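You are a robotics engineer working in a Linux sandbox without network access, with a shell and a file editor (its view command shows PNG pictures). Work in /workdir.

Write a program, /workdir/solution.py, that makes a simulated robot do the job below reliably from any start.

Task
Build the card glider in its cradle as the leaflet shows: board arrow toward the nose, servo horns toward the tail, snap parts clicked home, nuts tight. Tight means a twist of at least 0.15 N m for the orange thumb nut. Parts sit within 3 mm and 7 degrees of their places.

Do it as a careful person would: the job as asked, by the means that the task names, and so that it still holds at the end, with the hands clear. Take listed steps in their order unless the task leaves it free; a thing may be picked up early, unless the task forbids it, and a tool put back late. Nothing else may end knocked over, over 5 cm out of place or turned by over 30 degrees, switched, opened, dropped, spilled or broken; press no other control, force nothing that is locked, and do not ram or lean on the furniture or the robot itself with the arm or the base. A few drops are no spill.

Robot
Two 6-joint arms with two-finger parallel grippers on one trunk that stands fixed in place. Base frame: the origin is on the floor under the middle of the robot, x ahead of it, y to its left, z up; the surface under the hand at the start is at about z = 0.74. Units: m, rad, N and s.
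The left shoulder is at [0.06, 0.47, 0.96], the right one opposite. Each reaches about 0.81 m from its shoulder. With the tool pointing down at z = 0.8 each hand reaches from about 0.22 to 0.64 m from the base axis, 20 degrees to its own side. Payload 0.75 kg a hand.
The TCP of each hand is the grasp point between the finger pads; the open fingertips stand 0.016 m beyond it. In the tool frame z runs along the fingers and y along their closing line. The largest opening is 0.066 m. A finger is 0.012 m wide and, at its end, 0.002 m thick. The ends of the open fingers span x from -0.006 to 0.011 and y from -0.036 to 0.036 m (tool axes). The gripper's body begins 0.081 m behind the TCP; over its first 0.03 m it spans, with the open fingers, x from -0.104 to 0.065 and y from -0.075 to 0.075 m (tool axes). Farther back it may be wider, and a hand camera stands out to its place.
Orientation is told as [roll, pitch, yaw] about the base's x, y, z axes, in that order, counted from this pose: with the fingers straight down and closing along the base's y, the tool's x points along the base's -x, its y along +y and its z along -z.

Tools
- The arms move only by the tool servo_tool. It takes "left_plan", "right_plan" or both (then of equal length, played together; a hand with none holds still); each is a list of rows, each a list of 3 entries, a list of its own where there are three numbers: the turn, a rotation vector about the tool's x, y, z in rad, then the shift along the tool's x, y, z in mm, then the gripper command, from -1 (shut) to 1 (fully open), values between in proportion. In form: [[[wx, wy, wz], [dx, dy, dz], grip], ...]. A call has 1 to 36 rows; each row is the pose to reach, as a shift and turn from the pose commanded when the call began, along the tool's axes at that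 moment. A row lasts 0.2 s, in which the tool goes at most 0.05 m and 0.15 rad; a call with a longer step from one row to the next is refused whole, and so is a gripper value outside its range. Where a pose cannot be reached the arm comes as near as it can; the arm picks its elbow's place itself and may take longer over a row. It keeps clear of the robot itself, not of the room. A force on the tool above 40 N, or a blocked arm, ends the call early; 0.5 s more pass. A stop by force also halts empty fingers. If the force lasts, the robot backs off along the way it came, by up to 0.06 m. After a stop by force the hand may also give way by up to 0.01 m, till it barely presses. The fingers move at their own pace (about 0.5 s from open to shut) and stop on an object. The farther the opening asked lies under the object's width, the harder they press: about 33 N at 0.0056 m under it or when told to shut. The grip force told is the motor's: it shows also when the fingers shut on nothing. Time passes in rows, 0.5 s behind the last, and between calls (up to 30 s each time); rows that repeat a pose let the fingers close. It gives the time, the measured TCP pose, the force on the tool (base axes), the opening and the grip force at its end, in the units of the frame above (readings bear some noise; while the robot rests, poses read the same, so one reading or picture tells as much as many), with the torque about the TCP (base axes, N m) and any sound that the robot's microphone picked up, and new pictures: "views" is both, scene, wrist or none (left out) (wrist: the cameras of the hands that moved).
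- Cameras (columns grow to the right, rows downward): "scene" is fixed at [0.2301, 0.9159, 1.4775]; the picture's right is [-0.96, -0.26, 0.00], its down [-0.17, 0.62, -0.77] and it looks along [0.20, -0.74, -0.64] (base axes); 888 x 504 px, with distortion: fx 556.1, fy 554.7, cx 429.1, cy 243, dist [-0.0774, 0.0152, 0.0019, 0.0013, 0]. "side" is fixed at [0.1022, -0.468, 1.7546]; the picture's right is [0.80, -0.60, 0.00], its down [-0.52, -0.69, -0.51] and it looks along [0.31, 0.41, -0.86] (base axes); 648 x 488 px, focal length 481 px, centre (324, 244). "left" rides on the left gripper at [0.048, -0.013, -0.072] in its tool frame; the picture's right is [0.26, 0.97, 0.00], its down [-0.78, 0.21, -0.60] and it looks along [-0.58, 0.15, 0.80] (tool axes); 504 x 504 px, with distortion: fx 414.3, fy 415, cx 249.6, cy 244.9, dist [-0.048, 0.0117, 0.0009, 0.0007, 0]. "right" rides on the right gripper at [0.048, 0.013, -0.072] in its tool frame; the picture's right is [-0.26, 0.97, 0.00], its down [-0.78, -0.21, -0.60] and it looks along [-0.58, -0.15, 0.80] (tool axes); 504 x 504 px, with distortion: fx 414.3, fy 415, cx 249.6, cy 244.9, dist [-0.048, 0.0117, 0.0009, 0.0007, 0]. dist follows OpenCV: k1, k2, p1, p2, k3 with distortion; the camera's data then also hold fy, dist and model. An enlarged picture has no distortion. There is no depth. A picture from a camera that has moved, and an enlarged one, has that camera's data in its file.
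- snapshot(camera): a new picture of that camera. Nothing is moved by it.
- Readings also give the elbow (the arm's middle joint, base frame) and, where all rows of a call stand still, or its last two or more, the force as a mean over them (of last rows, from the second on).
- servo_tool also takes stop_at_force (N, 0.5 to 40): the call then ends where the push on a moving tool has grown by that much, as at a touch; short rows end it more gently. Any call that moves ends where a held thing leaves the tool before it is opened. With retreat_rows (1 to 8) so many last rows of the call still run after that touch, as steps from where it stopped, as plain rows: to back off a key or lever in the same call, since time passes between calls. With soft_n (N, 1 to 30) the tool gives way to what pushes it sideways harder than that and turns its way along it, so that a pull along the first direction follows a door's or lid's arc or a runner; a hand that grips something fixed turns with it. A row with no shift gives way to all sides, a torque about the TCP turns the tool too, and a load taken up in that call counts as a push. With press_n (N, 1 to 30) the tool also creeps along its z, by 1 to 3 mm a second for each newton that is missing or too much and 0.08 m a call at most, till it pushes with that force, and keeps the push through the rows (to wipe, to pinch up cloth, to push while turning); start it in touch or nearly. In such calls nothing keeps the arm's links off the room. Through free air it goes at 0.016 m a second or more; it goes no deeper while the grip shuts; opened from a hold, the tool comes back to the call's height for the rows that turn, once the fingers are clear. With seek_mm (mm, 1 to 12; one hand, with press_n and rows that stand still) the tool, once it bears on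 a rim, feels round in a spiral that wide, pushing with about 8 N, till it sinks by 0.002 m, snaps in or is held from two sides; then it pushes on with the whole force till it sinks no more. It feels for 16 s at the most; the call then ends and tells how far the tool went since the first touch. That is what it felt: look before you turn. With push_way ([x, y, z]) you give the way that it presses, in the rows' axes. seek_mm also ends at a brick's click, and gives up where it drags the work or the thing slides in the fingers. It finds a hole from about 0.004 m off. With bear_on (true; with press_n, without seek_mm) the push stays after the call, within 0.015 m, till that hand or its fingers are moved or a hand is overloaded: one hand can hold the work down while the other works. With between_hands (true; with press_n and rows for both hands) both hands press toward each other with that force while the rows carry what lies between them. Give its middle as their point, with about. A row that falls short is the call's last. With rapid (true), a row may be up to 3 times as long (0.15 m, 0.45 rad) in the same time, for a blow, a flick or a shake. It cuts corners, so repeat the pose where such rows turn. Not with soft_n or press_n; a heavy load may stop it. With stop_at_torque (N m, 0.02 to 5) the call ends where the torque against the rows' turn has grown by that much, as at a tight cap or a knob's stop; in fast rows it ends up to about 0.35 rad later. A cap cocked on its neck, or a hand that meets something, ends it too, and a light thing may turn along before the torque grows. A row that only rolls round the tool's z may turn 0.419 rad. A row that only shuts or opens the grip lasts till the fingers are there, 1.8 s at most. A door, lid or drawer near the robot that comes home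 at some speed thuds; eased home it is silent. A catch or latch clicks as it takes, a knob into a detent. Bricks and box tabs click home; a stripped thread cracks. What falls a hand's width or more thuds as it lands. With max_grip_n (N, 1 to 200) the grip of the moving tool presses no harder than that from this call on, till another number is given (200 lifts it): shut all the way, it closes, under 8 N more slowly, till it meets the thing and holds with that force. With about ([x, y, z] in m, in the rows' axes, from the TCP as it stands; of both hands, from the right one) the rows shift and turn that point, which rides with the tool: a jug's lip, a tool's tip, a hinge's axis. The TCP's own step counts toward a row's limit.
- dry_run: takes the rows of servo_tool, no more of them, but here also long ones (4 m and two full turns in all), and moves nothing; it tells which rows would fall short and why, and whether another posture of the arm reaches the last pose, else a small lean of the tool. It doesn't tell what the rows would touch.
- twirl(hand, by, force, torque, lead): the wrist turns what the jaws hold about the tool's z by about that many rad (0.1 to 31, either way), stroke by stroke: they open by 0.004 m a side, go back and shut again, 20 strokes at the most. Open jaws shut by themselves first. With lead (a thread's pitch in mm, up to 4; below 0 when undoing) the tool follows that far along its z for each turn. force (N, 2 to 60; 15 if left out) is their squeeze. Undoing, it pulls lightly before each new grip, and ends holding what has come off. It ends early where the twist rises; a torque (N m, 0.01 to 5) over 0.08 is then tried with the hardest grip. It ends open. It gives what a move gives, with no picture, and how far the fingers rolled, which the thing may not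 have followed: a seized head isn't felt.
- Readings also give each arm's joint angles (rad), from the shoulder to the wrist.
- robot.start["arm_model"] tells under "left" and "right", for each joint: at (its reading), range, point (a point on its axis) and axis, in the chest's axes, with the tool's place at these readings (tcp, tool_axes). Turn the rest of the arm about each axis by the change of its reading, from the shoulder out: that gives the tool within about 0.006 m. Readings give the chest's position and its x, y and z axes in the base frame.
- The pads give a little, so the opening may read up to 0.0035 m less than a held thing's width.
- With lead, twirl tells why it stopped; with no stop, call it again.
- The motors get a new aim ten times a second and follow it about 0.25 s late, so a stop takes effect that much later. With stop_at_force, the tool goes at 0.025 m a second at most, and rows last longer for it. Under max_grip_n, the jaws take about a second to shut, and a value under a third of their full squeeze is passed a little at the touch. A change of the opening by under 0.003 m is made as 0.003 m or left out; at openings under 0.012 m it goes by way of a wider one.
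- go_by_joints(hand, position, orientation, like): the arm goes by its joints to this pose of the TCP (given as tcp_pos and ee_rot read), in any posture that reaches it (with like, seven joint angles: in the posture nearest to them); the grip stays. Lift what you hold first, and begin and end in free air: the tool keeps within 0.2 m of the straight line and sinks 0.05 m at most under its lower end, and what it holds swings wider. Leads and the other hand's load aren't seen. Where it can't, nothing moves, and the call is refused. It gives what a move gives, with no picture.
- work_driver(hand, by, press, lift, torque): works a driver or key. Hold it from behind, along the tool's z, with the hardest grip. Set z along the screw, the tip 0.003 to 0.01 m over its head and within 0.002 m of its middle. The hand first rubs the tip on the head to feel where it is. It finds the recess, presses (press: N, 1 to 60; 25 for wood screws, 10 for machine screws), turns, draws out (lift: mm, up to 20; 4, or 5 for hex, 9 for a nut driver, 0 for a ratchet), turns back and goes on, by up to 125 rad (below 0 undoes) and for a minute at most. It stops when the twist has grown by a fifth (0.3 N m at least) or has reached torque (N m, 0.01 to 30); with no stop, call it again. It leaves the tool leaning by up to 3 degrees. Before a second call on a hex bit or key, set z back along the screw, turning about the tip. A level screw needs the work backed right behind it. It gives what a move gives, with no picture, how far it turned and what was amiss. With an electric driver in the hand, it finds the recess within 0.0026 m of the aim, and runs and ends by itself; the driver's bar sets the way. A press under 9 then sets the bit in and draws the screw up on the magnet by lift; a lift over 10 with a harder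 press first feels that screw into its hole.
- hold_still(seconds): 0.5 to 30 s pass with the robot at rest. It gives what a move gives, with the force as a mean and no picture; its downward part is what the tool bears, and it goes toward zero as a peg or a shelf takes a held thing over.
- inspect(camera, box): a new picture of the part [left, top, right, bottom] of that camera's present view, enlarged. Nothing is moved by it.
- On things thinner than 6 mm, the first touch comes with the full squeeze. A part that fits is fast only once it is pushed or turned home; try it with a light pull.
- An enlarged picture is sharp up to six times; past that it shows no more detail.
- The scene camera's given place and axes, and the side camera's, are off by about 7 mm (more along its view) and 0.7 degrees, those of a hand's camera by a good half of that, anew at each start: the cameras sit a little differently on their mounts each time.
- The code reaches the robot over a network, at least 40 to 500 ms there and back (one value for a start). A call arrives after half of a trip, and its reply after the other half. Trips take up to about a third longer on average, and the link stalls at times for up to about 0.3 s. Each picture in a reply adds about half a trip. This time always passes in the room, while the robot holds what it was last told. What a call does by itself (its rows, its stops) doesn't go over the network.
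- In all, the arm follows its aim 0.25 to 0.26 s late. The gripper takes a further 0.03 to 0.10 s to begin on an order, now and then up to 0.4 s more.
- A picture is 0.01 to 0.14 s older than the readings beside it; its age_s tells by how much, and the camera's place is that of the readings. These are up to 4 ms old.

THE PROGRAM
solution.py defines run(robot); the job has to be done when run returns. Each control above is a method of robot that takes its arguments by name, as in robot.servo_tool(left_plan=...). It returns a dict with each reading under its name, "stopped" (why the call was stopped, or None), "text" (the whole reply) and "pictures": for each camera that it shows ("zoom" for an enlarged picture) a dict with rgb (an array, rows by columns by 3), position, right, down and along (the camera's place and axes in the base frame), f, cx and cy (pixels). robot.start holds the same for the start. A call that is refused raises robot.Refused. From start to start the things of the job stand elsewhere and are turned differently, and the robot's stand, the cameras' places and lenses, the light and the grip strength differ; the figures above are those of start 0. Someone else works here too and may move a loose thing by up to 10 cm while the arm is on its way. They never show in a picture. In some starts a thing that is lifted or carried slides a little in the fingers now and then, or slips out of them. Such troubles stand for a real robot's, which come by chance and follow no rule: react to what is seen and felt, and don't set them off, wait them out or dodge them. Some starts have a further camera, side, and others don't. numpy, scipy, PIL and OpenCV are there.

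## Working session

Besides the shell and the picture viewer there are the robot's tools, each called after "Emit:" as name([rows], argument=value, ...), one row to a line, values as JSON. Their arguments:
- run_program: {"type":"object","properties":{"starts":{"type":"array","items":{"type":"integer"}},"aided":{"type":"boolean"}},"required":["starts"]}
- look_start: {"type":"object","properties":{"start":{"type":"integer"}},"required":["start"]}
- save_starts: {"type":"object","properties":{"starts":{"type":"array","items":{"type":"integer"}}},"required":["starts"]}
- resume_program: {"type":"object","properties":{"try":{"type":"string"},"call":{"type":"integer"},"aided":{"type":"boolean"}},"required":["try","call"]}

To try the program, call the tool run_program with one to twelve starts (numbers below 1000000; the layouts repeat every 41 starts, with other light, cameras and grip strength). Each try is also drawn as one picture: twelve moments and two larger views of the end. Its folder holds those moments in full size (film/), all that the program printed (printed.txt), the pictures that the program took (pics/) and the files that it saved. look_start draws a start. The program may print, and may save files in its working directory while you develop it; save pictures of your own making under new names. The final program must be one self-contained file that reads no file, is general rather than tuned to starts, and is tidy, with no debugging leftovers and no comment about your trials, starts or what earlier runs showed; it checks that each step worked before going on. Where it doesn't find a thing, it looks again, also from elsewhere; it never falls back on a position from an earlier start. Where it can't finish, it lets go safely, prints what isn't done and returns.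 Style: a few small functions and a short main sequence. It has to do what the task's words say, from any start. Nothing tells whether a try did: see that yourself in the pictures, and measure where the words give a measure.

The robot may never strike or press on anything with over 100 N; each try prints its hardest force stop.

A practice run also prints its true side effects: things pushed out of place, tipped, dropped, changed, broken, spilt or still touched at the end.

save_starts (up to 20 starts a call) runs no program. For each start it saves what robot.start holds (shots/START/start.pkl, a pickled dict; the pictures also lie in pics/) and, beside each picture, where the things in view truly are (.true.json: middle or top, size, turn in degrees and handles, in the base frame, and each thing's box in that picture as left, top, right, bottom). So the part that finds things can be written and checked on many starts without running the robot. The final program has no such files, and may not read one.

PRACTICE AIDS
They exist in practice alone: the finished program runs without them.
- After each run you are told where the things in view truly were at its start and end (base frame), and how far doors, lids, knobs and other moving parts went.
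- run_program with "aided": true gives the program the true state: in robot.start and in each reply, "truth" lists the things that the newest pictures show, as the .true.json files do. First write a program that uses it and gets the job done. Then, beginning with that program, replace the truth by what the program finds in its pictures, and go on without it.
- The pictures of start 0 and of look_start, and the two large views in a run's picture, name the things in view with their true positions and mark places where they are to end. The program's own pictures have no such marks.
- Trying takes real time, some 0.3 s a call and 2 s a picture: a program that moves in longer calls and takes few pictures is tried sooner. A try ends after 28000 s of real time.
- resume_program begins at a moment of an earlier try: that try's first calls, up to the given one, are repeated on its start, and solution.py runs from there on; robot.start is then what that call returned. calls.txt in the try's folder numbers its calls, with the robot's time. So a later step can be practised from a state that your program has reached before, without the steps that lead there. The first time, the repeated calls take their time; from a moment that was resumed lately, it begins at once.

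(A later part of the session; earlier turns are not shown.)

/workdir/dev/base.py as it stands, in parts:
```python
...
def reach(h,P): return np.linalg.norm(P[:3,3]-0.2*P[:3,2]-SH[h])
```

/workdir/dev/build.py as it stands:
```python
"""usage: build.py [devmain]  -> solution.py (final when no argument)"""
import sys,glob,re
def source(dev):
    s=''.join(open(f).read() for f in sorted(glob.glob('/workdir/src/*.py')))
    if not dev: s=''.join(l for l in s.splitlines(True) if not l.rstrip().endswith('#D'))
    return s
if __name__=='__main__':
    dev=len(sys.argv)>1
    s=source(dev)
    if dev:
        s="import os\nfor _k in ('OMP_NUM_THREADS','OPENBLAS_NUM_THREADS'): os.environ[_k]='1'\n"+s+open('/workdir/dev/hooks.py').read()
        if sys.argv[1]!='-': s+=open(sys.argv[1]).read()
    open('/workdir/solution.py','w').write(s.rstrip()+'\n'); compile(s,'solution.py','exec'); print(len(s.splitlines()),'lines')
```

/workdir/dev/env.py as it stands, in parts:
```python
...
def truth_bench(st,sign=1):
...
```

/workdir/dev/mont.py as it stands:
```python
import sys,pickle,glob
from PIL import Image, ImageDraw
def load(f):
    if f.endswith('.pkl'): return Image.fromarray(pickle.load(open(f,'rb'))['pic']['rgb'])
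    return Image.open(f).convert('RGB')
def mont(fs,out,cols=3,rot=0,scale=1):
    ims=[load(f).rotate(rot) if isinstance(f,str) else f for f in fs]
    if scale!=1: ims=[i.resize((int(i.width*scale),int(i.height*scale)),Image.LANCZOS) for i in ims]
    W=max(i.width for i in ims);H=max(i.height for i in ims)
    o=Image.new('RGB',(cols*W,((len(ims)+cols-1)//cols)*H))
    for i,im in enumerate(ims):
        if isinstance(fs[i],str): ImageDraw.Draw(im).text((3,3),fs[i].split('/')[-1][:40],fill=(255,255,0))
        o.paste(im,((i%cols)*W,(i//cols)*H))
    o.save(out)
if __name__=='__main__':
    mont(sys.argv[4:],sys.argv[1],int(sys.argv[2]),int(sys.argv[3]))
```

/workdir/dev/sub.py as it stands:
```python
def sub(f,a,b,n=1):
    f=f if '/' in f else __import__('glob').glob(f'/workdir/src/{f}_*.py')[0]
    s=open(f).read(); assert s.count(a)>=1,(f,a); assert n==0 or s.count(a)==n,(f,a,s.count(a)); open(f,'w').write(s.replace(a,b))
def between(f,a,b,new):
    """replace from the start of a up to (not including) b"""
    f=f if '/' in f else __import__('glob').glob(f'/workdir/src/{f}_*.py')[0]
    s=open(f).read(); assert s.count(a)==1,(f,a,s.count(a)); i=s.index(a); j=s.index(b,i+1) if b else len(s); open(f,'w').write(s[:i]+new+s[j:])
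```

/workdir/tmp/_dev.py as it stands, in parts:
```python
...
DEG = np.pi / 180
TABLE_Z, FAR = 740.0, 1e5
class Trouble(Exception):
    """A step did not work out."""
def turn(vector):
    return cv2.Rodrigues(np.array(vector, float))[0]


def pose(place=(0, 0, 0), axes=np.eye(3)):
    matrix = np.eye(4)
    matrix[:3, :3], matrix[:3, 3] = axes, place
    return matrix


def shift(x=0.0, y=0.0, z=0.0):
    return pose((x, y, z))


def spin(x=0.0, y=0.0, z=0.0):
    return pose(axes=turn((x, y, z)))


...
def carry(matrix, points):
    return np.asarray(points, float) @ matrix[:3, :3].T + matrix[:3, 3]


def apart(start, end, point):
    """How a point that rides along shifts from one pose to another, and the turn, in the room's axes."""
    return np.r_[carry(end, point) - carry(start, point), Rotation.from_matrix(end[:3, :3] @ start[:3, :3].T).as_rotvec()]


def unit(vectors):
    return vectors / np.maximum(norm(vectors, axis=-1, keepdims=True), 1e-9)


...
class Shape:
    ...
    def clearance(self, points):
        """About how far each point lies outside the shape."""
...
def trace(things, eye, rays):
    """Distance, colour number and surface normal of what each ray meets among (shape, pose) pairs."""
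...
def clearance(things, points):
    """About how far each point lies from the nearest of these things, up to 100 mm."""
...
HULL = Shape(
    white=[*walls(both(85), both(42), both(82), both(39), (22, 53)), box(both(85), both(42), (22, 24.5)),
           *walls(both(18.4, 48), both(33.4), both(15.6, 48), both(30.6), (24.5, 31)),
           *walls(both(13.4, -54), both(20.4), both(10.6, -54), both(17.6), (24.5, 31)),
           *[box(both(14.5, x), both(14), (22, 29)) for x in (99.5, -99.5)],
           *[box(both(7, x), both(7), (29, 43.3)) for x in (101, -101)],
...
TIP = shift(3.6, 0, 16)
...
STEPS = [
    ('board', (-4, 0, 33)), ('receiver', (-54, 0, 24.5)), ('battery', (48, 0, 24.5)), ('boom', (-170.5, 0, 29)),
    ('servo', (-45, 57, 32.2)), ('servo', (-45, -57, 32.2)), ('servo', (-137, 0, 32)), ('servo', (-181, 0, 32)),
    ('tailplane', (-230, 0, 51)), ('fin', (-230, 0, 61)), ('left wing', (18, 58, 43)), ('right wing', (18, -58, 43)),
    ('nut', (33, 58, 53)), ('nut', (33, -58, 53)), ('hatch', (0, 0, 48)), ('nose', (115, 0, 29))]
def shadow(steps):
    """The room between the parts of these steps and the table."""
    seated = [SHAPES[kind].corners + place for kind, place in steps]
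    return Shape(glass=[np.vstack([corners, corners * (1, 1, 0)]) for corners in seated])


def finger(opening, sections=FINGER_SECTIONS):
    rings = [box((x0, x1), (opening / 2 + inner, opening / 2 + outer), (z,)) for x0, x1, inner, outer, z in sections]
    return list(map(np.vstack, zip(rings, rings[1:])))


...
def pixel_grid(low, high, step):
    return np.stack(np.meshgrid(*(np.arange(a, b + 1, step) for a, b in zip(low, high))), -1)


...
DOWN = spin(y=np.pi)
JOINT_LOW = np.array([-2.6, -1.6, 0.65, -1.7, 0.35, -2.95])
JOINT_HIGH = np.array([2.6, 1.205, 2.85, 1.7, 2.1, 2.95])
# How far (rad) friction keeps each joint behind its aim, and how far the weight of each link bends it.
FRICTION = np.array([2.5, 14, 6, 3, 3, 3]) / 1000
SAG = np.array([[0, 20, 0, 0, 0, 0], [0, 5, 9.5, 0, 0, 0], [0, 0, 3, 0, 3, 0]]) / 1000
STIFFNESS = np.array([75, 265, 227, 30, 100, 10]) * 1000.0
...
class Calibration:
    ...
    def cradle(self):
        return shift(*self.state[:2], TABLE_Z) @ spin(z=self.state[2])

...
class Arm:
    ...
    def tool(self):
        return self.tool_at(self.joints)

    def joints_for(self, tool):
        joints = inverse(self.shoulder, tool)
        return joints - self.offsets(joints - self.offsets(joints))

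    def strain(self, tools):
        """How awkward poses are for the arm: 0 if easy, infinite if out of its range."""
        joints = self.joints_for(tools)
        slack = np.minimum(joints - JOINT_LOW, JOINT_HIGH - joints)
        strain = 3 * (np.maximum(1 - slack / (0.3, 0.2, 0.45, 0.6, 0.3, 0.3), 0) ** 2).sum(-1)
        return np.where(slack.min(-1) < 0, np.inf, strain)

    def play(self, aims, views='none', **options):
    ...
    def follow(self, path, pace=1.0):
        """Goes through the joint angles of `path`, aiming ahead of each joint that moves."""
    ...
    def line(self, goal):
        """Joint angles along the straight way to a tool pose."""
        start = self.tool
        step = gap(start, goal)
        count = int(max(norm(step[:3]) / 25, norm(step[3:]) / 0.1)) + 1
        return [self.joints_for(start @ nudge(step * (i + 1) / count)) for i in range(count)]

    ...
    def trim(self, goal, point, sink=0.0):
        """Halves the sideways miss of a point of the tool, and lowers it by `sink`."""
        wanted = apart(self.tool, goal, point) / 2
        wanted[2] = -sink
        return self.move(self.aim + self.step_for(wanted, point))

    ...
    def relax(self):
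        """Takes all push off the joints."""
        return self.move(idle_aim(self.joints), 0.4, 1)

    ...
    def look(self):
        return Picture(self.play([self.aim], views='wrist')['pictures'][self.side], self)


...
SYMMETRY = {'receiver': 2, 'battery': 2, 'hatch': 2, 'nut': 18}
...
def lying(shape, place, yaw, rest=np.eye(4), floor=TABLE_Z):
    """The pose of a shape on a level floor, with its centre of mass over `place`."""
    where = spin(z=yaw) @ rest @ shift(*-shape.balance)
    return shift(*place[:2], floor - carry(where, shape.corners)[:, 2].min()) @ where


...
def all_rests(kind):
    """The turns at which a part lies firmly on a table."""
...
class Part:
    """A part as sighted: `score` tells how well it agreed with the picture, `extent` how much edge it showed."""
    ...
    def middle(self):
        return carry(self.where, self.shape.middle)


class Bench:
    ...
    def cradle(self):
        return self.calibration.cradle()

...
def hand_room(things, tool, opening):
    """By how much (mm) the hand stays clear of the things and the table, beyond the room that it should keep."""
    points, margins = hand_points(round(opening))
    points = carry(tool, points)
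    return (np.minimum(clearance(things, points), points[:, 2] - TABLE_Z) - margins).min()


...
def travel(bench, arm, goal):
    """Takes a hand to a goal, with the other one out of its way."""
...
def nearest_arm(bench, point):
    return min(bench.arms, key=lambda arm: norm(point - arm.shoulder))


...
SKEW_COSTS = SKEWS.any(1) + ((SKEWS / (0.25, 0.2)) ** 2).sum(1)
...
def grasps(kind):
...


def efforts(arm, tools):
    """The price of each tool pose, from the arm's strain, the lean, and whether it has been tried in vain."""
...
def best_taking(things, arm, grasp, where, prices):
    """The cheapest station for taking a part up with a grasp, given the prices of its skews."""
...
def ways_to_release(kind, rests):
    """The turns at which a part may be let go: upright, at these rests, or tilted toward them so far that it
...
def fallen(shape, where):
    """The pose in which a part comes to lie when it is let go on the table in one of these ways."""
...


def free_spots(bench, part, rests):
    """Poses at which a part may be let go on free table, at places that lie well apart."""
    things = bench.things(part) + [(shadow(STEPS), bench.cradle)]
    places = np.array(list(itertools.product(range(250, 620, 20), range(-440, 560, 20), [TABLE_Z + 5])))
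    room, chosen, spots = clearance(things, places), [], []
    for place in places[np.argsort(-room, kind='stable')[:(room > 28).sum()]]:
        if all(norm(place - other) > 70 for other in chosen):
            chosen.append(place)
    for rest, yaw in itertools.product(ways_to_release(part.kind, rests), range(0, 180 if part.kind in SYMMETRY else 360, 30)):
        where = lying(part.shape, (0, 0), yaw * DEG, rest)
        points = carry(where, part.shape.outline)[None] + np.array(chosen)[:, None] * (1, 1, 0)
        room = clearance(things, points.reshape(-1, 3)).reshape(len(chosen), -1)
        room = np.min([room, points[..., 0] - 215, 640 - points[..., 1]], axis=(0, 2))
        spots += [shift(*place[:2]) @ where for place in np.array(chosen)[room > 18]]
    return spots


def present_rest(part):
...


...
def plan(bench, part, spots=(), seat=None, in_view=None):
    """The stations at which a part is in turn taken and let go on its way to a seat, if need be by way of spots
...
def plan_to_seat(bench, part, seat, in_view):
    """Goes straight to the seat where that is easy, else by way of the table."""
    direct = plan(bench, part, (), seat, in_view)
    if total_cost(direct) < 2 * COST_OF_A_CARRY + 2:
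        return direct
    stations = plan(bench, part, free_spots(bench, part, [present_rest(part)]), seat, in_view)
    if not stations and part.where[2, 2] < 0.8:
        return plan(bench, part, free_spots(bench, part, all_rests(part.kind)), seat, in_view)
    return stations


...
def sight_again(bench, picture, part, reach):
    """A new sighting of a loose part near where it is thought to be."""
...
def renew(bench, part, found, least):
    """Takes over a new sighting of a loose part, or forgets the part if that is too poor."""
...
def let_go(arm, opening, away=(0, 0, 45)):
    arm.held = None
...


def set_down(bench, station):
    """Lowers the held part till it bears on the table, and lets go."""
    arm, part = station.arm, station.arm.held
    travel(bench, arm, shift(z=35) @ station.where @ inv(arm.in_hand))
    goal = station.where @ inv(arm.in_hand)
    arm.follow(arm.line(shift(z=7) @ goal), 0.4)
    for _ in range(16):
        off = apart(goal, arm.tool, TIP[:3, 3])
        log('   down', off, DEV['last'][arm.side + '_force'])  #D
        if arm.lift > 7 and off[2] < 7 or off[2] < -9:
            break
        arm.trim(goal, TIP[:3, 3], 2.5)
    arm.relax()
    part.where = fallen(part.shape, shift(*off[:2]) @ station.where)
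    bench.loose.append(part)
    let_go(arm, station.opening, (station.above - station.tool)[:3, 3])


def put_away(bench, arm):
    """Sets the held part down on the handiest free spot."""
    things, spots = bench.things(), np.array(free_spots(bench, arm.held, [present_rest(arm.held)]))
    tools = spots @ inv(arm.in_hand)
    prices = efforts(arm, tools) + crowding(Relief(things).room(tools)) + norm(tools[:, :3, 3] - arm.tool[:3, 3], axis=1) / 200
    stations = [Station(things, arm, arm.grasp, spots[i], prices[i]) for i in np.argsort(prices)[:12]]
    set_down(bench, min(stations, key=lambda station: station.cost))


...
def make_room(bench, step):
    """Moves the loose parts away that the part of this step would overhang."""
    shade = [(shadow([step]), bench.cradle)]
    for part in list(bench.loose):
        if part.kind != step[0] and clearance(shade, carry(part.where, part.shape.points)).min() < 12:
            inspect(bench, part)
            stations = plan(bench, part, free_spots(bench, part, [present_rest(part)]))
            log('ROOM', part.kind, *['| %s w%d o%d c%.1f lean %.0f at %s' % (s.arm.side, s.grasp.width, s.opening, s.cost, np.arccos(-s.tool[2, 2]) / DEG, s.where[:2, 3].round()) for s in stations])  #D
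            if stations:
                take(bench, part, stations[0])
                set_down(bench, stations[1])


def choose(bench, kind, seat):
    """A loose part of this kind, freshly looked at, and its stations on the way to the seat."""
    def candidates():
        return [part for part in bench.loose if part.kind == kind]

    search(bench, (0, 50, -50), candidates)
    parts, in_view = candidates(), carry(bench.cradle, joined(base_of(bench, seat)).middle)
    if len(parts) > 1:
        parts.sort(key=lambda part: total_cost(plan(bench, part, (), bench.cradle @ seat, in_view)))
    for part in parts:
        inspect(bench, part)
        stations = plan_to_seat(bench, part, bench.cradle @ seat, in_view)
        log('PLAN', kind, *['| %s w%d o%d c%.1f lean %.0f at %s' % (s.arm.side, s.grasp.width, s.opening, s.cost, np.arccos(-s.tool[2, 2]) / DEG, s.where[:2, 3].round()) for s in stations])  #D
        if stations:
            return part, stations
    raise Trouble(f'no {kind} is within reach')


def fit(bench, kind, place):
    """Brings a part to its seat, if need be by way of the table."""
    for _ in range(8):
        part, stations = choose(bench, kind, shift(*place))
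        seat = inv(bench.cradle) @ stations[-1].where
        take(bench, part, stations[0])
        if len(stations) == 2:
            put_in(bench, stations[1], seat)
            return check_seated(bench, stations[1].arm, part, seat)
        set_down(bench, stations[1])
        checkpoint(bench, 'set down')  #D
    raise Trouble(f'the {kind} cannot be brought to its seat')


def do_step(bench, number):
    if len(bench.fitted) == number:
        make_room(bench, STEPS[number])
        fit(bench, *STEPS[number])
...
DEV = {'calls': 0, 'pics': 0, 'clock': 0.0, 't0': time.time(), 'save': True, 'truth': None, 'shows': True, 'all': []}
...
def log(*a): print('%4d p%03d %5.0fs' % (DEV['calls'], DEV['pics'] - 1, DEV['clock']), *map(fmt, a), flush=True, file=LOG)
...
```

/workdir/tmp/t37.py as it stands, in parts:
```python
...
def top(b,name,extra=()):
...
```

View /workdir/tmp/a.png

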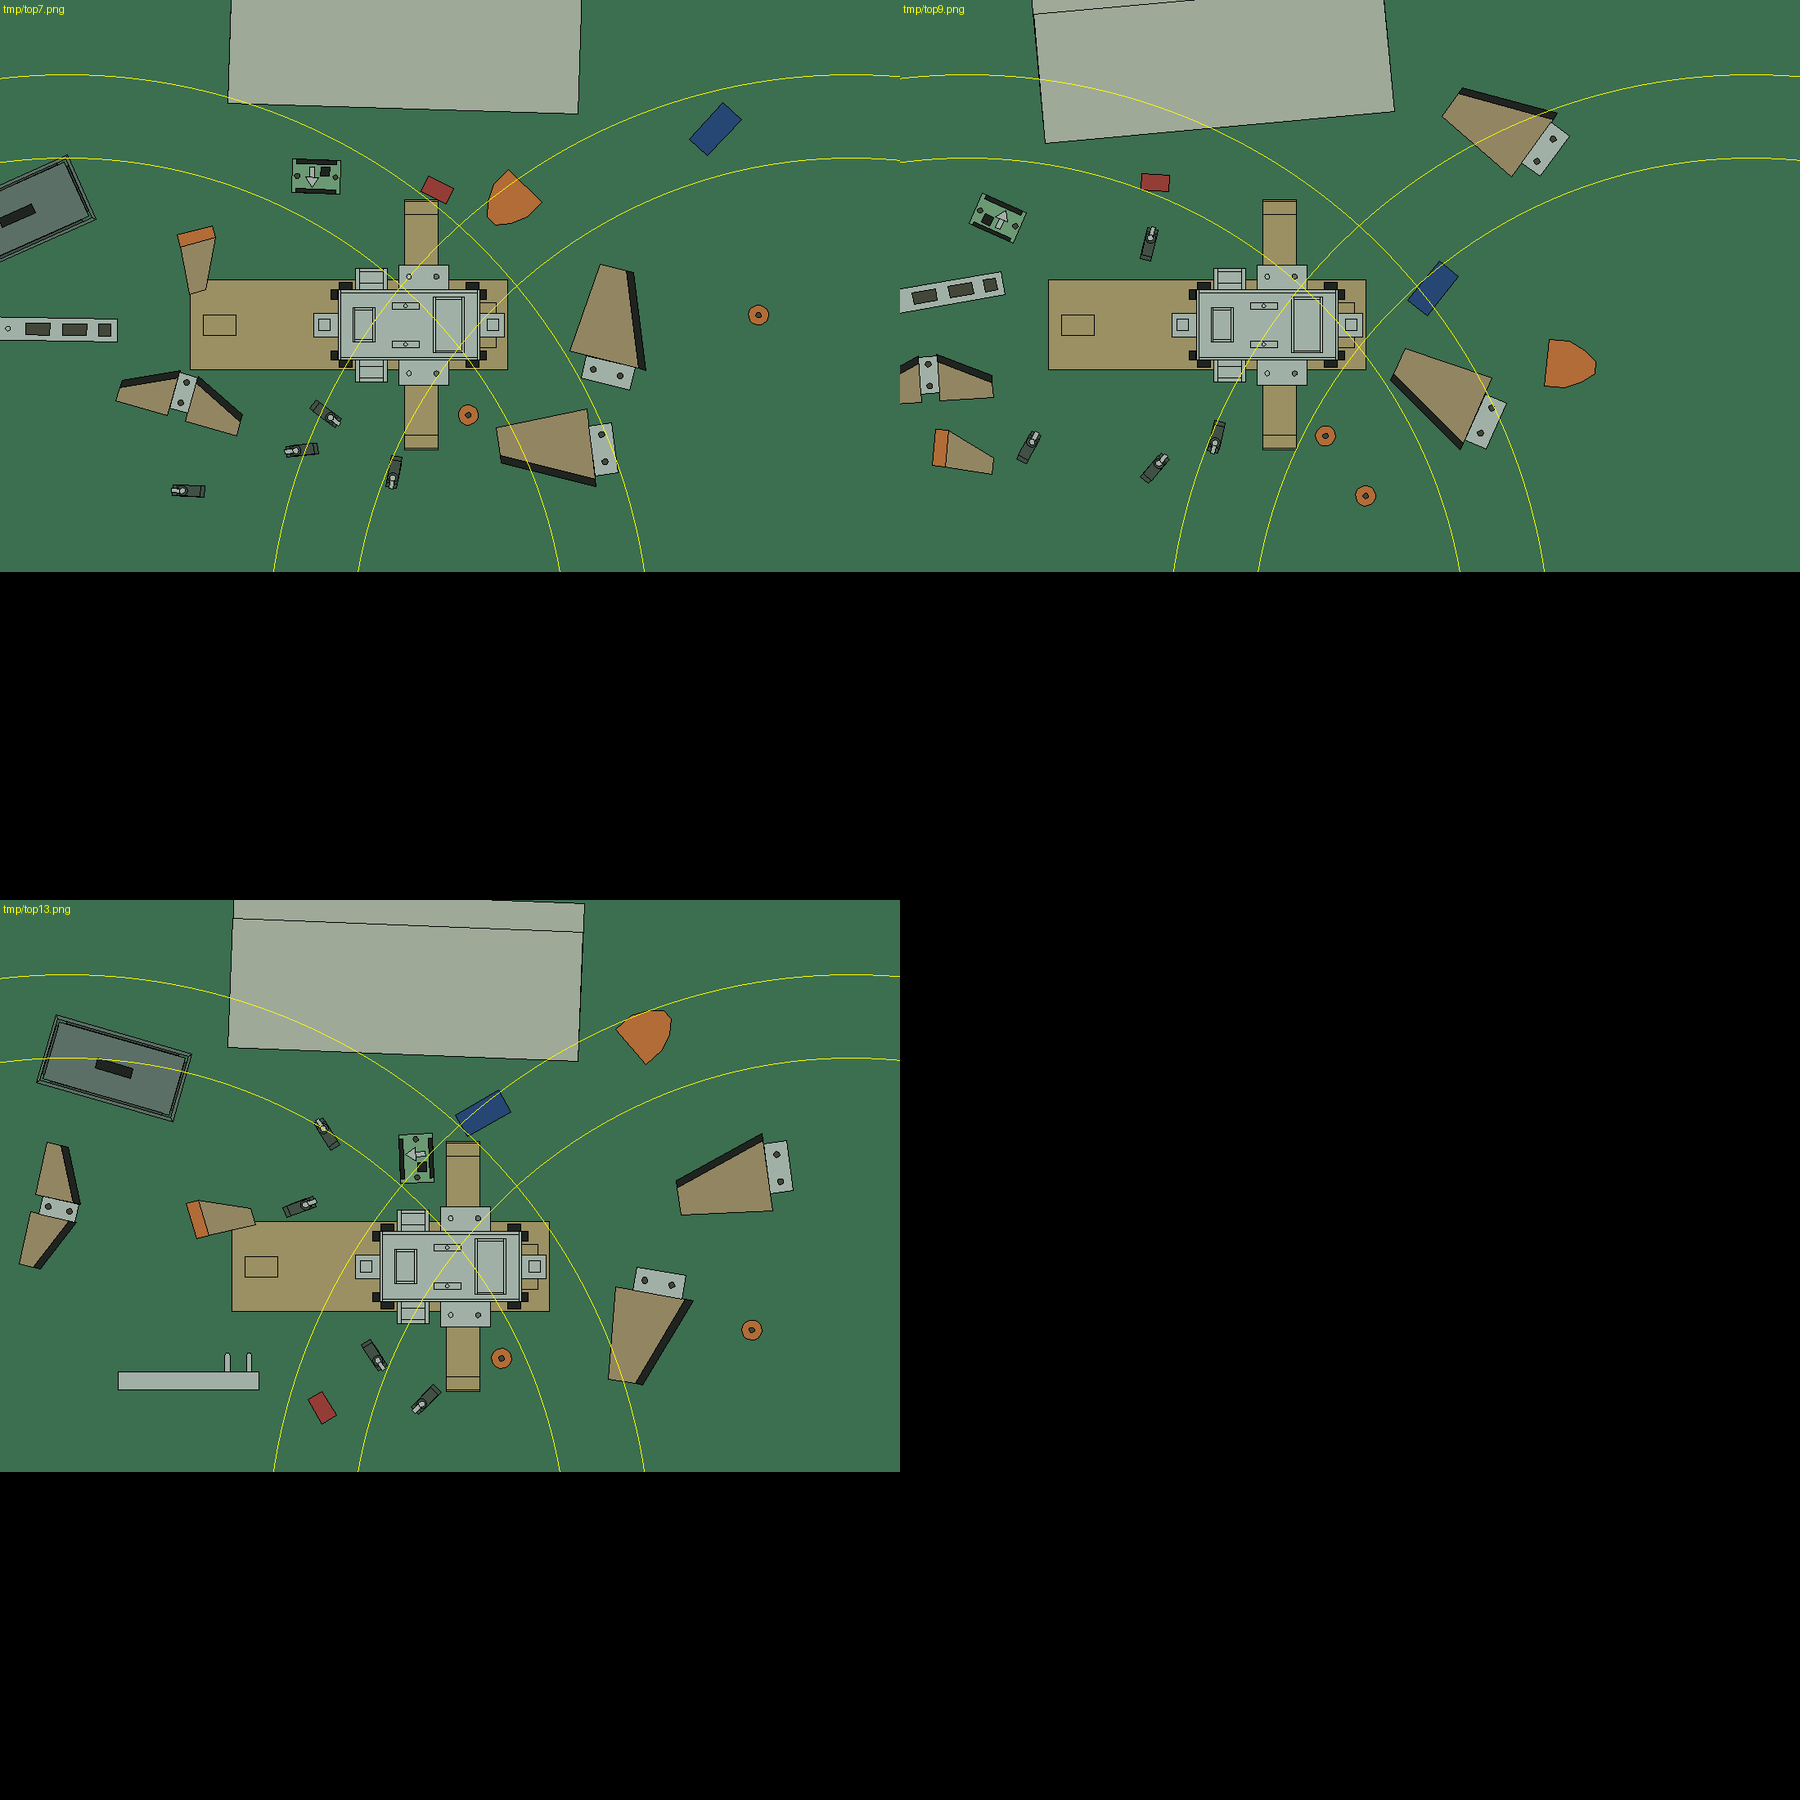

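```bash
cd /workdir; cat > tmp/t38.py <<'E'
from t37 import *
import env
b=truth_bench(9,1)
for k,at in STEPS[:10]:
    b.loose.remove([p for p in b.loose if p.kind==k][0]); b.fitted.append(Part(k,shift(*at)))
k,at=STEPS[10]; p=[q for q in b.loose if q.kind==k][0]; seat=shift(*at); iv=carry(b.cradle,HULL.middle)
def desc(s): return '| %s w%d c%.1f l%.0f %s'%(s.arm.side[0],s.grasp.width,s.cost,np.arccos(-s.tool[2,2])/DEG,s.where[:2,3].round())
def free(bench, part, rests, shade, spacing, margin):
    things = bench.things(part) + [(shadow(STEPS), bench.cradle)]*shade
    places = np.array(list(itertools.product(range(250, 620, 20), range(-440, 560, 20), [TABLE_Z + 5])))
    room, chosen, spots = clearance(things, places), [], []
    for place in places[np.argsort(-room, kind='stable')[:(room > 28).sum()]]:
        if all(norm(place - other) > spacing for other in chosen):
            chosen.append(place)
    for rest, yaw in itertools.product(ways_to_release(part.kind, rests), range(0, 180 if part.kind in SYMMETRY else 360, 30)):
        where = lying(part.shape, (0, 0), yaw * DEG, rest)
        points = carry(where, part.shape.outline)[None] + np.array(chosen)[:, None] * (1, 1, 0)
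        room = clearance(things, points.reshape(-1, 3)).reshape(len(chosen), -1)
        room = np.min([room, points[..., 0] - 215, 640 - points[..., 1]], axis=(0, 2))
        spots += [shift(*place[:2]) @ where for place in np.array(chosen)[room > margin]]
    return spots
for a in [(1,70,18),(0,70,18),(1,38,18),(0,38,18),(0,38,10),(0,25,10)]:
    t=time.time(); sp=free(b,p,[np.eye(4)],*a); m=plan(b,p,sp,b.cradle@seat,iv); print(a,len(sp),'%.1fs'%(time.time()-t),*map(desc,m),flush=True)
E
PYTHONPATH=tmp timeout 400 dev/py tmp/t38.py
```

```text
Traceback (most recent call last):
  File "/workdir/tmp/t38.py", line 1, in <module>
    from t37 import *
  File "/workdir/tmp/t37.py", line 1, in <module>
    from env import *
  File "/workdir/dev/env.py", line 7, in <module>
    exec(compile(open('/workdir/tmp/_dev.py').read(),'/workdir/tmp/_dev.py','exec'))
    ~~~~^^^^^^^^^^^^^^^^^^^^^^^^^^^^^^^^^^^^^^^^^^^^^^^^^^^^^^^^^^^^^^^^^^^^^^^^^^^^
  File "/workdir/tmp/_dev.py", line 5, in <module>
    import cv2
ModuleNotFoundError: No module named 'cv2'
```

```bash
cd /workdir; timeout 400 dev/py tmp/t38.py
```

```text
(1, 70, 18) 265 2.5s
(0, 70, 18) 278 1.3s | r w60 c1.6 l37 [ 671. -224.] | r w60 c3.3 l37 [296. 185.] | l w60 c0.6 l15 [296. 185.] | l w60 c0.6 l15 [518.  92.]
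(1, 38, 18) 820 3.6s | r w60 c2.1 l30 [ 671. -224.] | r w60 c0.7 l30 [476. -88.] | l w60 c5.1 l38 [476. -88.] | l w60 c4.6 l38 [518.  92.]
(0, 38, 18) 869 2.9s | r w60 c1.6 l37 [ 671. -224.] | r w60 c3.3 l37 [296. 185.] | l w60 c0.6 l15 [296. 185.] | l w60 c0.6 l15 [518.  92.]
(0, 38, 10) 996 3.9s | r w60 c2.1 l30 [ 671. -224.] | r w60 c0.9 l30 [296. 145.] | l w60 c0.6 l15 [296. 145.] | l w60 c0.6 l15 [518.  92.]
(0, 25, 10) 1902 6.7s | r w60 c2.1 l30 [ 671. -224.] | r w60 c0.9 l30 [296. 145.] | l w60 c0.6 l15 [296. 145.] | l w60 c0.6 l15 [518.  92.]
```

```bash
cd /workdir; dev/py - <<'E'
from sub import *
sub('08','''def free_spots(bench, part, rests):
    """Poses at which a part may be let go on free table, at places that lie well apart."""
    things = bench.things(part) + [(shadow(STEPS), bench.cradle)]
''','''def free_spots(bench, part, rests, spacing=70, ahead=1):
    """Poses at which a part may be let go on table that is free and stays so for `ahead` steps."""
    things = bench.things(part) + [(shadow(STEPS[:len(bench.fitted) + ahead]), bench.cradle)]
''')
sub('08',"norm(place - other) > 70","norm(place - other) > spacing")
between('08',"    if not stations and part.where[2, 2] < 0.8:",None,'''    if stations:
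        return stations
    spots = free_spots(bench, part, all_rests(part.kind)) if part.where[2, 2] < 0.8 else free_spots(bench, part, [], 38)
    return plan(bench, part, spots, seat, in_view)


def flats(part):
    """Points on level faces of a part, near its centre of mass and well inside their edges."""
    eye = carry(part.where, part.shape.balance) + (0, 0, 2000)
    rays = unit(np.insert(pixel_grid((-20, -20), (20, 20), 5), 2, -2000, axis=2))
    distances = trace([(part.shape, part.where)], eye, rays.reshape(-1, 3))[0].reshape(9, 9)
    uneven = cv2.morphologyEx(distances, cv2.MORPH_GRADIENT, np.ones((3, 3)))
    return (eye + rays * distances[..., None])[(uneven < 2) & (distances < FAR)]


def touches(bench, part):
    """The (price, arm, tool) with which shut fingertips can bear on top of a part, cheapest first."""
    found, tips = [], finger(0)[0][:4]
    for arm, point in itertools.product(bench.arms, flats(part)):
        heading = np.arctan2(*(point - arm.shoulder)[1::-1])
        tools = np.array([spin(z=heading + aside * DEG) @ spin(y=-lean * DEG) @ DOWN @ spin(z=roll) for aside, lean, roll in
                          itertools.product((0, 20, -20), range(10, 56, 4), (0, np.pi))])
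        tools[:, :3, 3] = [point - min(carry(tool, tips * (1, 0, 1)), key=lambda tip: tip[2]) for tool in tools]
        prices = efforts(arm, tools) + norm(point[:2] - part.middle[:2]) / 15
        found += [(price, arm, tool) for price, tool in zip(prices, tools) if price < np.inf]
    return sorted(found, key=lambda touch: touch[0])


def plan_to_slide(bench, part):
    """The arm, the tool's pose and the shift with which a part is best slid into the open and toward a shoulder."""
    things, points = bench.things(part), carry(part.where, part.shape.points)

    def promise(move):
        rooms = [clearance(things, points + share * move).min() for share in (0, 0.1, 0.3, 0.6, 1)]
        place = part.middle + move
        return -np.inf if min(rooms) < min(rooms[0], 4) - 1 else min(rooms[-1], 30) - max(
            norm(place - nearest_arm(bench, place).shoulder), 500) / 2

    moves = [turn((0, 0, heading * DEG)) @ (length, 0, 0) for heading in range(0, 360, 15) for length in (30, 55)]
    moves = sorted((move for move in moves if promise(move) > promise(0 * move) + 5), key=promise, reverse=True)
    for price, arm, tool in touches(bench, part) if moves else ():
        if hand_room(bench.things(), shift(z=2.5) @ tool, 0) > -0.5:
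            for move in moves:
                way = np.array([pose(share * move) @ tool for share in (0.3, 0.6, 1)] + [tool @ shift(z=-45)])
                if arm.strain(way).max() < np.inf and all(hand_room(things, between, 0) > -0.5 for between in way):
                    return arm, tool, move
    raise Trouble(f'the {part.kind} is out of reach')


''')
sub('11',"stations = plan(bench, part, free_spots(bench, part, [present_rest(part)]))","stations = plan(bench, part, free_spots(bench, part, [present_rest(part)], ahead=len(STEPS)))")
sub('11','''        if stations:
            return part, stations
    raise Trouble(f'no {kind} is within reach')
''','''        if stations:
            return part, stations
    if not parts:
        raise Trouble(f'no {kind} is to be seen')
    slide(bench, parts[0])
    return choose(bench, kind, seat)
''')
between('09',"def set_down","def put_away",'''def touch_down(arm, goal):
    """Lowers the hand to a goal, or till it bears on something; gives by how much it is off."""
    arm.follow(arm.line(shift(z=7) @ goal), 0.4)
    for _ in range(16):
        off = apart(goal, arm.tool, TIP[:3, 3])
        log('   down', off, DEV['last'][arm.side + '_force'])  #D
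        if arm.lift > 7 and off[2] < 7 or off[2] < -9:
            break
        arm.trim(goal, TIP[:3, 3], 2.5)
    return off


def set_down(bench, station):
    """Lowers the held part till it bears on the table, and lets go."""
    arm, part = station.arm, station.arm.held
    travel(bench, arm, shift(z=35) @ station.where @ inv(arm.in_hand))
    off = touch_down(arm, station.where @ inv(arm.in_hand))
    arm.relax()
    part.where = fallen(part.shape, shift(*off[:2]) @ station.where)
    bench.loose.append(part)
    let_go(arm, station.opening, (station.above - station.tool)[:3, 3])


def slide(bench, part):
    """Draws a part that no hand can take along the table, with shut fingertips on its top."""
    arm, tool, move = plan_to_slide(bench, part)
    log('SLIDE', part.kind, arm.side, carry(tool, TIP[:3, 3]) - part.middle, move, np.arccos(-tool[2, 2]) / DEG)  #D
    arm.tried.append(tool)
    arm.grip, reach = 0, inv(part.where) @ tool
    travel(bench, arm, tool @ shift(z=-45))
    renew(bench, part, sight_again(bench, arm.look(), part, 12), 0.33)
    touch_down(arm, part.where @ reach)
    pressed = shift(z=-11) @ arm.tool
    arm.follow([arm.joints_for(pose(share * move) @ pressed) for share in np.linspace(0, 1, 5)], 0.15)
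    log('   slid', apart(pressed, arm.tool, TIP[:3, 3]), DEV['last'][arm.side + '_force'])  #D
    part.where = shift(*apart(pressed, arm.tool, TIP[:3, 3])[:2]) @ part.where
    arm.relax()
    let_go(arm, 0, (0, 0, 15) - 25 * arm.tool[:3, 2])


''')
E
cat > tmp/t39.py <<'E'
from t37 import *
def desc(s): return '| %s w%d c%.1f l%.0f %s'%(s.arm.side[0],s.grasp.width,s.cost,np.arccos(-s.tool[2,2])/DEG,s.where[:2,3].round())
for st,n in [(7,1),(13,2)]:
    b=truth_bench(st,1)
    for k,at in STEPS[:n]:
        b.loose.remove([p for p in b.loose if p.kind==k][0]); b.fitted.append(Part(k,shift(*at)))
    k,at=STEPS[n]; p=[q for q in b.loose if q.kind==k][0]; seat=shift(*at); iv=carry(b.cradle,HULL.middle)
    for i in range(4):
        t=time.time(); m=plan_to_seat(b,p,b.cradle@seat,iv); print(st,p.middle,'%.1fs'%(time.time()-t),*map(desc,m),flush=True)
        if m: break
        t=time.time(); arm,tool,move=plan_to_slide(b,p); print('  slide',arm.side,carry(tool,TIP[:3,3])-p.middle,move,np.arccos(-tool[2,2])/DEG,arm.joints_for(tool),'%.1fs'%(time.time()-t))
        p.where=pose(move*0.7)@p.where
E
timeout 400 dev/py tmp/t39.py
```

```text
7 [622.  26. 750.] 7.0sTraceback (most recent call last):
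  File "/workdir/tmp/t39.py", line 11, in <module>
    t=time.time(); arm,tool,move=plan_to_slide(b,p); print('  slide',arm.side,carry(tool,TIP[:3,3])-p.middle,move,np.arccos(-tool[2,2])/DEG,arm.joints_for(tool),'%.1fs'%(time.time()-t))
                                 ~~~~~~~~~~~~~^^^^^
  File "/workdir/tmp/_dev.py", line 1426, in plan_to_slide
    raise Trouble(f'the {part.kind} is out of reach')
env.Trouble: the receiver is out of reach
```

```bash
cd /workdir; cat > tmp/t40.py <<'E'
from t37 import *
for st,n in [(7,1),(13,2)]:
    b=truth_bench(st,1)
    for k,at in STEPS[:n]:
        b.loose.remove([p for p in b.loose if p.kind==k][0]); b.fitted.append(Part(k,shift(*at)))
    k,at=STEPS[n]; p=[q for q in b.loose if q.kind==k][0]
    print(flats(p)-p.middle); T=touches(b,p); print(len(T))
    rows=[(hand_room(b.things(p),shift(z=2.5)@t,0),hand_room([(p.shape,p.where)],shift(z=2.5)@t,0),a.side,pr,np.arccos(-t[2,2])/DEG,carry(t,TIP[:3,3])-p.middle,a.strain(t@shift(z=-45))) for pr,a,t in T]
    for r in sorted(rows,key=lambda r:-r[0])[:8]: print(*map(fmt,r))
    things, points = b.things(p), carry(p.where, p.shape.points)
    for h in range(0,360,30):
        move=turn((0, 0, h * DEG)) @ (55, 0, 0); print(h,np.array([clearance(things, points + share * move).min() for share in (0, 0.1, 0.3, 0.6, 1)]))
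E
timeout 400 dev/py tmp/t40.py
```

```text
[[-4.98 -4.98 10.  ]
 [ 0.   -4.98 10.  ]
 [ 0.    0.   10.  ]
 [ 0.    4.98 10.  ]
 [ 4.98  4.98 10.  ]]
84
-6.16 1.70 left 6.04 46.00 [ 6.83  2.04 13.6 ] 0.9442476307648997
-6.19 1.70 left 5.73 42.00 [ 7.91  2.7  13.35] 2.1710135452285257
-6.73 1.70 left 5.98 42.00 [ 2.9  -7.29 13.35] 2.0419079612489304
-6.81 1.70 left 7.06 38.00 [-1.91 -7.45 13.08] 0.681148696791263
-7.40 1.70 left 6.54 42.00 [ 6.96  1.83 13.35] 0.44292112758800894
-7.63 1.70 left 6.13 38.00 [ 3.1   2.55 13.08] 0.6847418195442427
-7.82 1.70 left 6.76 46.00 [ 2.71 -7.14 13.6 ] inf
-8.06 1.70 left 5.14 42.00 [ 2.92 -2.3  13.35] 2.2233287767915226
0 [ 1.5   4.13 12.25 28.75 25.86]
30 [ 1.5   3.39 10.04 24.33 34.05]
60 [ 1.5   1.38  4.   12.25 23.25]
90 [ 1.5   0.58 -2.25 -2.25  2.67]
120 [ 1.5  -1.25 -7.62 -6.66 -4.84]
150 [ 1.5  -1.5  -7.78 -6.95 -1.5 ]
180 [ 1.5  -2.   -7.25 -6.91 -1.5 ]
210 [ 1.5  -0.39 -5.04 -1.5   6.87]
240 [ 1.5   1.62  1.    7.95 -3.43]
270 [ 1.5   3.36  7.66 12.37 -7.88]
300 [ 1.5   4.25 12.14 20.87 10.18]
330 [ 1.5   6.26 12.92 26.29 32.39]
[[  0.   -19.89  11.  ]
 [  4.97 -19.89  11.  ]
 [  9.95 -19.89  11.  ]
 [ 14.92 -19.89  11.  ]
 [ 19.89 -19.89  11.  ]
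 [  0.   -14.92  11.  ]
 [  4.97 -14.92  11.  ]
 [  9.95 -14.92  11.  ]
 [ 14.92 -14.92  11.  ]
 [ 19.89 -14.92  11.  ]
 [  0.    -9.95  11.  ]
 [  4.97  -9.95  11.  ]
 [  9.95  -9.95  11.  ]
 [ 14.92  -9.95  11.  ]
 [ 19.89  -9.95  11.  ]
 [ -4.97  -4.97  11.  ]
 [  0.    -4.97  11.  ]
 [  4.97  -4.97  11.  ]
 [  9.95  -4.97  11.  ]
 [ -4.97   0.    11.  ]
 [  0.     0.    11.  ]
 [  4.97   0.    11.  ]
 [ -9.95   4.97  11.  ]
 [ -4.97   4.97  11.  ]
 [  0.     4.97  11.  ]
 [  4.97   4.97  11.  ]
 [-19.89   9.95  11.  ]
 [-14.92   9.95  11.  ]
 [ -9.95   9.95  11.  ]
 [ -4.97   9.95  11.  ]
 [  0.     9.95  11.  ]
 [-19.89  14.92  11.  ]
 [-14.92  14.92  11.  ]
 [ -9.95  14.92  11.  ]
 [ -4.97  14.92  11.  ]
 [  0.    14.92  11.  ]
 [-19.89  19.89  11.  ]
 [-14.92  19.89  11.  ]
 [ -9.95  19.89  11.  ]
 [ -4.97  19.89  11.  ]
 [  0.    19.89  11.  ]]
1464
23.70 1.70 right 4.16 42.00 [ 16.91 -16.76  14.35] 0.9349255801592065
23.70 1.70 right 4.54 42.00 [ 21.9  -16.77  14.35] 0.8231444799026073
23.70 1.70 right 4.71 42.00 [ 21.9  -16.77  14.35] 0.64107832158348
23.70 1.70 right 4.72 38.00 [ 22.02 -16.58  14.08] 0.13398535134771553
23.70 1.70 right 4.78 42.00 [ 21.88 -11.78  14.35] 0.5630613971589303
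23.70 1.70 right 4.94 46.00 [ 16.78 -16.96  14.6 ] 1.6555151677392086
23.70 1.70 right 5.08 46.00 [ 21.75 -11.99  14.6 ] 1.4505541958620234
23.70 1.70 right 5.21 46.00 [ 21.77 -16.97  14.6 ] 1.5401898827300624
0 [ 6.01 11.51 21.32  4.84 -1.5 ]
30 [ 6.01 10.77 20.3   9.93 -1.5 ]
60 [ 6.01  8.76 14.26 22.49 12.29]
90 [ 6.01  6.01  6.01  7.48 16.49]
120 [ 6.01  3.26 -1.5  -3.44 -3.87]
150 [ 6.01  1.25 -6.28 -6.59 -7.63]
180 [ 6.01  0.51 -7.21 -7.69 -5.94]
210 [ 6.01  1.25 -6.23 -3.   -1.98]
240 [ 6.01  3.26 -0.19  6.6  18.15]
270 [ 6.01  6.01  6.01 14.77 29.27]
300 [ 6.01  8.76 14.26 20.15  8.38]
330 [ 6.01 10.77 20.3   8.58 -1.5 ]
```

```bash
cd /workdir; cat > tmp/t41.py <<'E'
from t37 import *
b=truth_bench(7,1)
print(b.robot.start['arm_model']['left'] if 0 else [ (j['range']) for j in b.robot.start['arm_model']['left']['joints']] if 'joints' in b.robot.start['arm_model']['left'] else b.robot.start['arm_model']['left'])
b.loose.remove([p for p in b.loose if p.kind=='board'][0])
p=[q for q in b.loose if q.kind=='receiver'][0]; th=b.things(p); every=grasps(p.kind); sk=np.array([g.skewed for g in every])
def ease(where):
    best=(np.inf,'')
    for arm in b.arms:
        pr=efforts(arm,where@sk.reshape(-1,4,4)).reshape(len(every),-1)+SKEW_COSTS
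        for i in np.argsort(pr.min(1))[:14]:
            if pr[i].min()<best[0]:
                s=best_taking(th,arm,every[i],where,pr[i]); best=min(best,(s.cost,arm.side[0]))
    return best
for yaw in (-25,-50,0):
  print('yaw',yaw)
  for x in (662,647,632,617):
    print(x,' '.join('%4.1f%s'%ease(shift(x,y,740)@spin(z=yaw*DEG)) for y in range(86,-35,-12)),flush=True)
E
timeout 550 dev/py tmp/t41.py
```

```text
{'at': [0.895, 0.22811, 0.0, 1.41023, 0.00175, 1.52036, 0.89029], 'range': [[-3.05433, 3.05433], [-1.81514, 1.22173], [0.0, 0.0], [0.03491, 3.10669], [-3.05433, 3.05433], [-1.8326, 2.19911], [-3.05433, 3.05433]], 'point': [[0.06, 0.47, -0.048], [0.06, 0.47, 0.0], [0.06, 0.47, 0.0], [0.1387, 0.3718, 0.2788], [0.2635, 0.2161, 0.2652], [0.3259, 0.1382, 0.2585], [0.3247, 0.1395, 0.1538]], 'axis': [[0.0, 0.0, -1.0], [0.7803, 0.6255, 0.0], [0.0, 0.0, 0.0], [0.7803, 0.6255, 0.0], [-0.624, 0.7785, 0.0676], [0.7802, 0.6256, -0.0018], [0.0122, -0.0123, 0.9999]], 'slides': [False, False, False, False, False, False, False], 'tcp': [0.3236, 0.1407, 0.0588], 'tool_axes': [[-0.9999, 0.0039, 0.0114], [0.004, 0.9999, 0.0122], [-0.0114, 0.0123, -0.9999]]}
yaw -25
662  8.2l 16.8l  inf  inf  inf  inf  inf  inf  inf  inf  inf
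647  7.0l  inf  inf  inf  inf  inf  inf  inf  inf  inf 10.9r
632 10.8l  inf  inf  inf  inf  inf  inf 10.3r 10.7r 13.2r  inf
617  9.5l 10.8l  inf  inf  inf  inf  8.5r  8.1r  7.2r 12.3r  inf
yaw -50
662  5.0l  6.0l  inf  inf  inf  inf  inf  inf  inf  inf  inf
647  3.6l  8.4l  inf  inf  inf  inf  inf  inf  inf  inf  inf
632  2.3l  inf  inf  inf  inf  inf  inf  9.6r 11.7r 10.7r  inf
617  2.2l  8.1l 11.6l  inf  inf  inf  inf  8.7r  9.7r 11.1r  inf
yaw 0
662  8.5l 10.1l 11.1l  inf  inf  inf  inf  inf  inf  inf  inf
647  7.2l  8.2l  9.5l  inf  inf  inf  inf  inf  inf  inf  inf
632  5.4l  6.0l  6.7l  inf  inf  inf  inf  inf 12.2r 12.7r  inf
617  4.5l  4.8l  6.0l  inf  inf  inf  inf 12.0r  9.8r  inf  inf
```

```bash
cd /workdir; dev/py - <<'E'
from sub import *
sub('05','''JOINT_HIGH = np.array([2.6, 1.205, 2.85, 1.7, 2.1, 2.95])
''','''JOINT_HIGH = np.array([2.6, 1.205, 2.85, 1.7, 2.1, 2.95])
# By how much the elbow and the wrist may be stretched beyond that for a part that is otherwise out of reach.
STRETCH = np.array([0, 0, 0.12, 0, 0.1, 0])
''')
sub('05','''        return np.where(slack.min(-1) < 0, np.inf, strain)
''','''        return np.where((slack + STRETCH * (joints < 1)).min(-1) < 0, np.inf, strain + 8 * (slack.min(-1) < 0))
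''')
E
timeout 400 dev/py tmp/t39.py
```

```text
7 [622.  26. 750.] 8.1sTraceback (most recent call last):
  File "/workdir/tmp/t39.py", line 11, in <module>
    t=time.time(); arm,tool,move=plan_to_slide(b,p); print('  slide',arm.side,carry(tool,TIP[:3,3])-p.middle,move,np.arccos(-tool[2,2])/DEG,arm.joints_for(tool),'%.1fs'%(time.time()-t))
                                 ~~~~~~~~~~~~~^^^^^
  File "/workdir/tmp/_dev.py", line 1428, in plan_to_slide
    raise Trouble(f'the {part.kind} is out of reach')
env.Trouble: the receiver is out of reach
```

```bash
cd /workdir; sed -i 's/for st,k in \[(7,.receiver.),(9,.left wing.),(13,.battery.)\]/for st,k in [(7,"receiver"),(13,"battery")]/' tmp/t37.py; timeout 300 dev/py tmp/t37.py; timeout 400 dev/py tmp/t40.py | grep "left\|right"
```

```text
7 receiver [622.  26. 740.] -25.0 [460.    60.    -1.57] [720.02  66.93]
    -5.42 right 20 False [-12. -13.] 10.62 inf 46.45 6.20
    -7.53 left 34 True [-24. -13.] 6.63 0.6105048691045205 46.45 6.20
    -7.84 left 34 True [-24.   0.] 5.85 11.724577828950393 45.00 6.20
    -7.90 right 20 False [  0. -13.] 18.24 inf 52.50 6.20
    -8.03 left 34 True [-12.   0.] 14.50 inf 45.00 6.20
    -8.25 left 34 True [-24.  13.] 6.22 1.3491190735489336 39.37 6.20
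    -8.55 left 34 True [0. 0.] 5.69 2.897094895122528 45.00 6.20
    -8.72 left 34 True [-24.  13.] 15.46 inf 46.45 6.20
13 battery [594. -29. 740.] 29.999999999999996 [410.    10.    -1.57] [664.54  67.23]
    -3.72 left 30 True [24. 13.] 8.43 13.193188177393171 46.45 6.20
    -5.11 right 60 True [ 0. 13.] 4.62 0.010753832494277953 32.45 3.69
    -7.79 right 60 True [ 0. 13.] 3.38 2.4364505344174407 39.37 3.69
    -7.80 left 30 True [ 12. -13.] 8.40 12.591317286716599 46.45 6.20
    -7.80 left 30 False [ 24. -13.] 5.49 1.6043055912455544 46.45 6.20
    -7.93 left 30 False [24.  0.] 6.49 0.6137547814983031 37.50 6.20
    -8.25 left 30 True [ 12. -13.] 8.75 12.41791916684804 50.76 6.20
    -8.58 left 30 True [12.  0.] 8.22 12.149459200212826 45.00 6.20
-5.13 1.70 left 15.71 38.00 [ 8.09  2.56 13.08] 0.6901854619923259
-6.16 1.70 left 6.04 46.00 [ 6.83  2.04 13.6 ] 0.9442476307648997
-6.19 1.70 left 5.73 42.00 [ 7.91  2.7  13.35] 2.1710135452285257
-6.71 1.70 left 14.89 38.00 [ 3.09 -2.44 13.08] 0.6842285313875531
-6.73 1.70 left 5.98 42.00 [ 2.9  -7.29 13.35] 2.0419079612489304
-6.81 1.70 left 7.06 38.00 [-1.91 -7.45 13.08] 0.681148696791263
-7.40 1.70 left 6.54 42.00 [ 6.96  1.83 13.35] 0.44292112758800894
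-7.63 1.70 left 6.13 38.00 [ 3.1   2.55 13.08] 0.6847418195442427
23.70 1.70 right 4.16 42.00 [ 16.91 -16.76  14.35] 0.9349255801592065
23.70 1.70 right 4.54 42.00 [ 21.9  -16.77  14.35] 0.8231444799026073
23.70 1.70 right 4.71 42.00 [ 21.9  -16.77  14.35] 0.64107832158348
23.70 1.70 right 4.72 38.00 [ 22.02 -16.58  14.08] 0.13398535134771553
23.70 1.70 right 4.78 42.00 [ 21.88 -11.78  14.35] 0.5630613971589303
23.70 1.70 right 4.94 46.00 [ 16.78 -16.96  14.6 ] 1.6555151677392086
23.70 1.70 right 5.08 46.00 [ 21.75 -11.99  14.6 ] 1.4505541958620234
23.70 1.70 right 5.21 46.00 [ 21.77 -16.97  14.6 ] 1.5401898827300624
```

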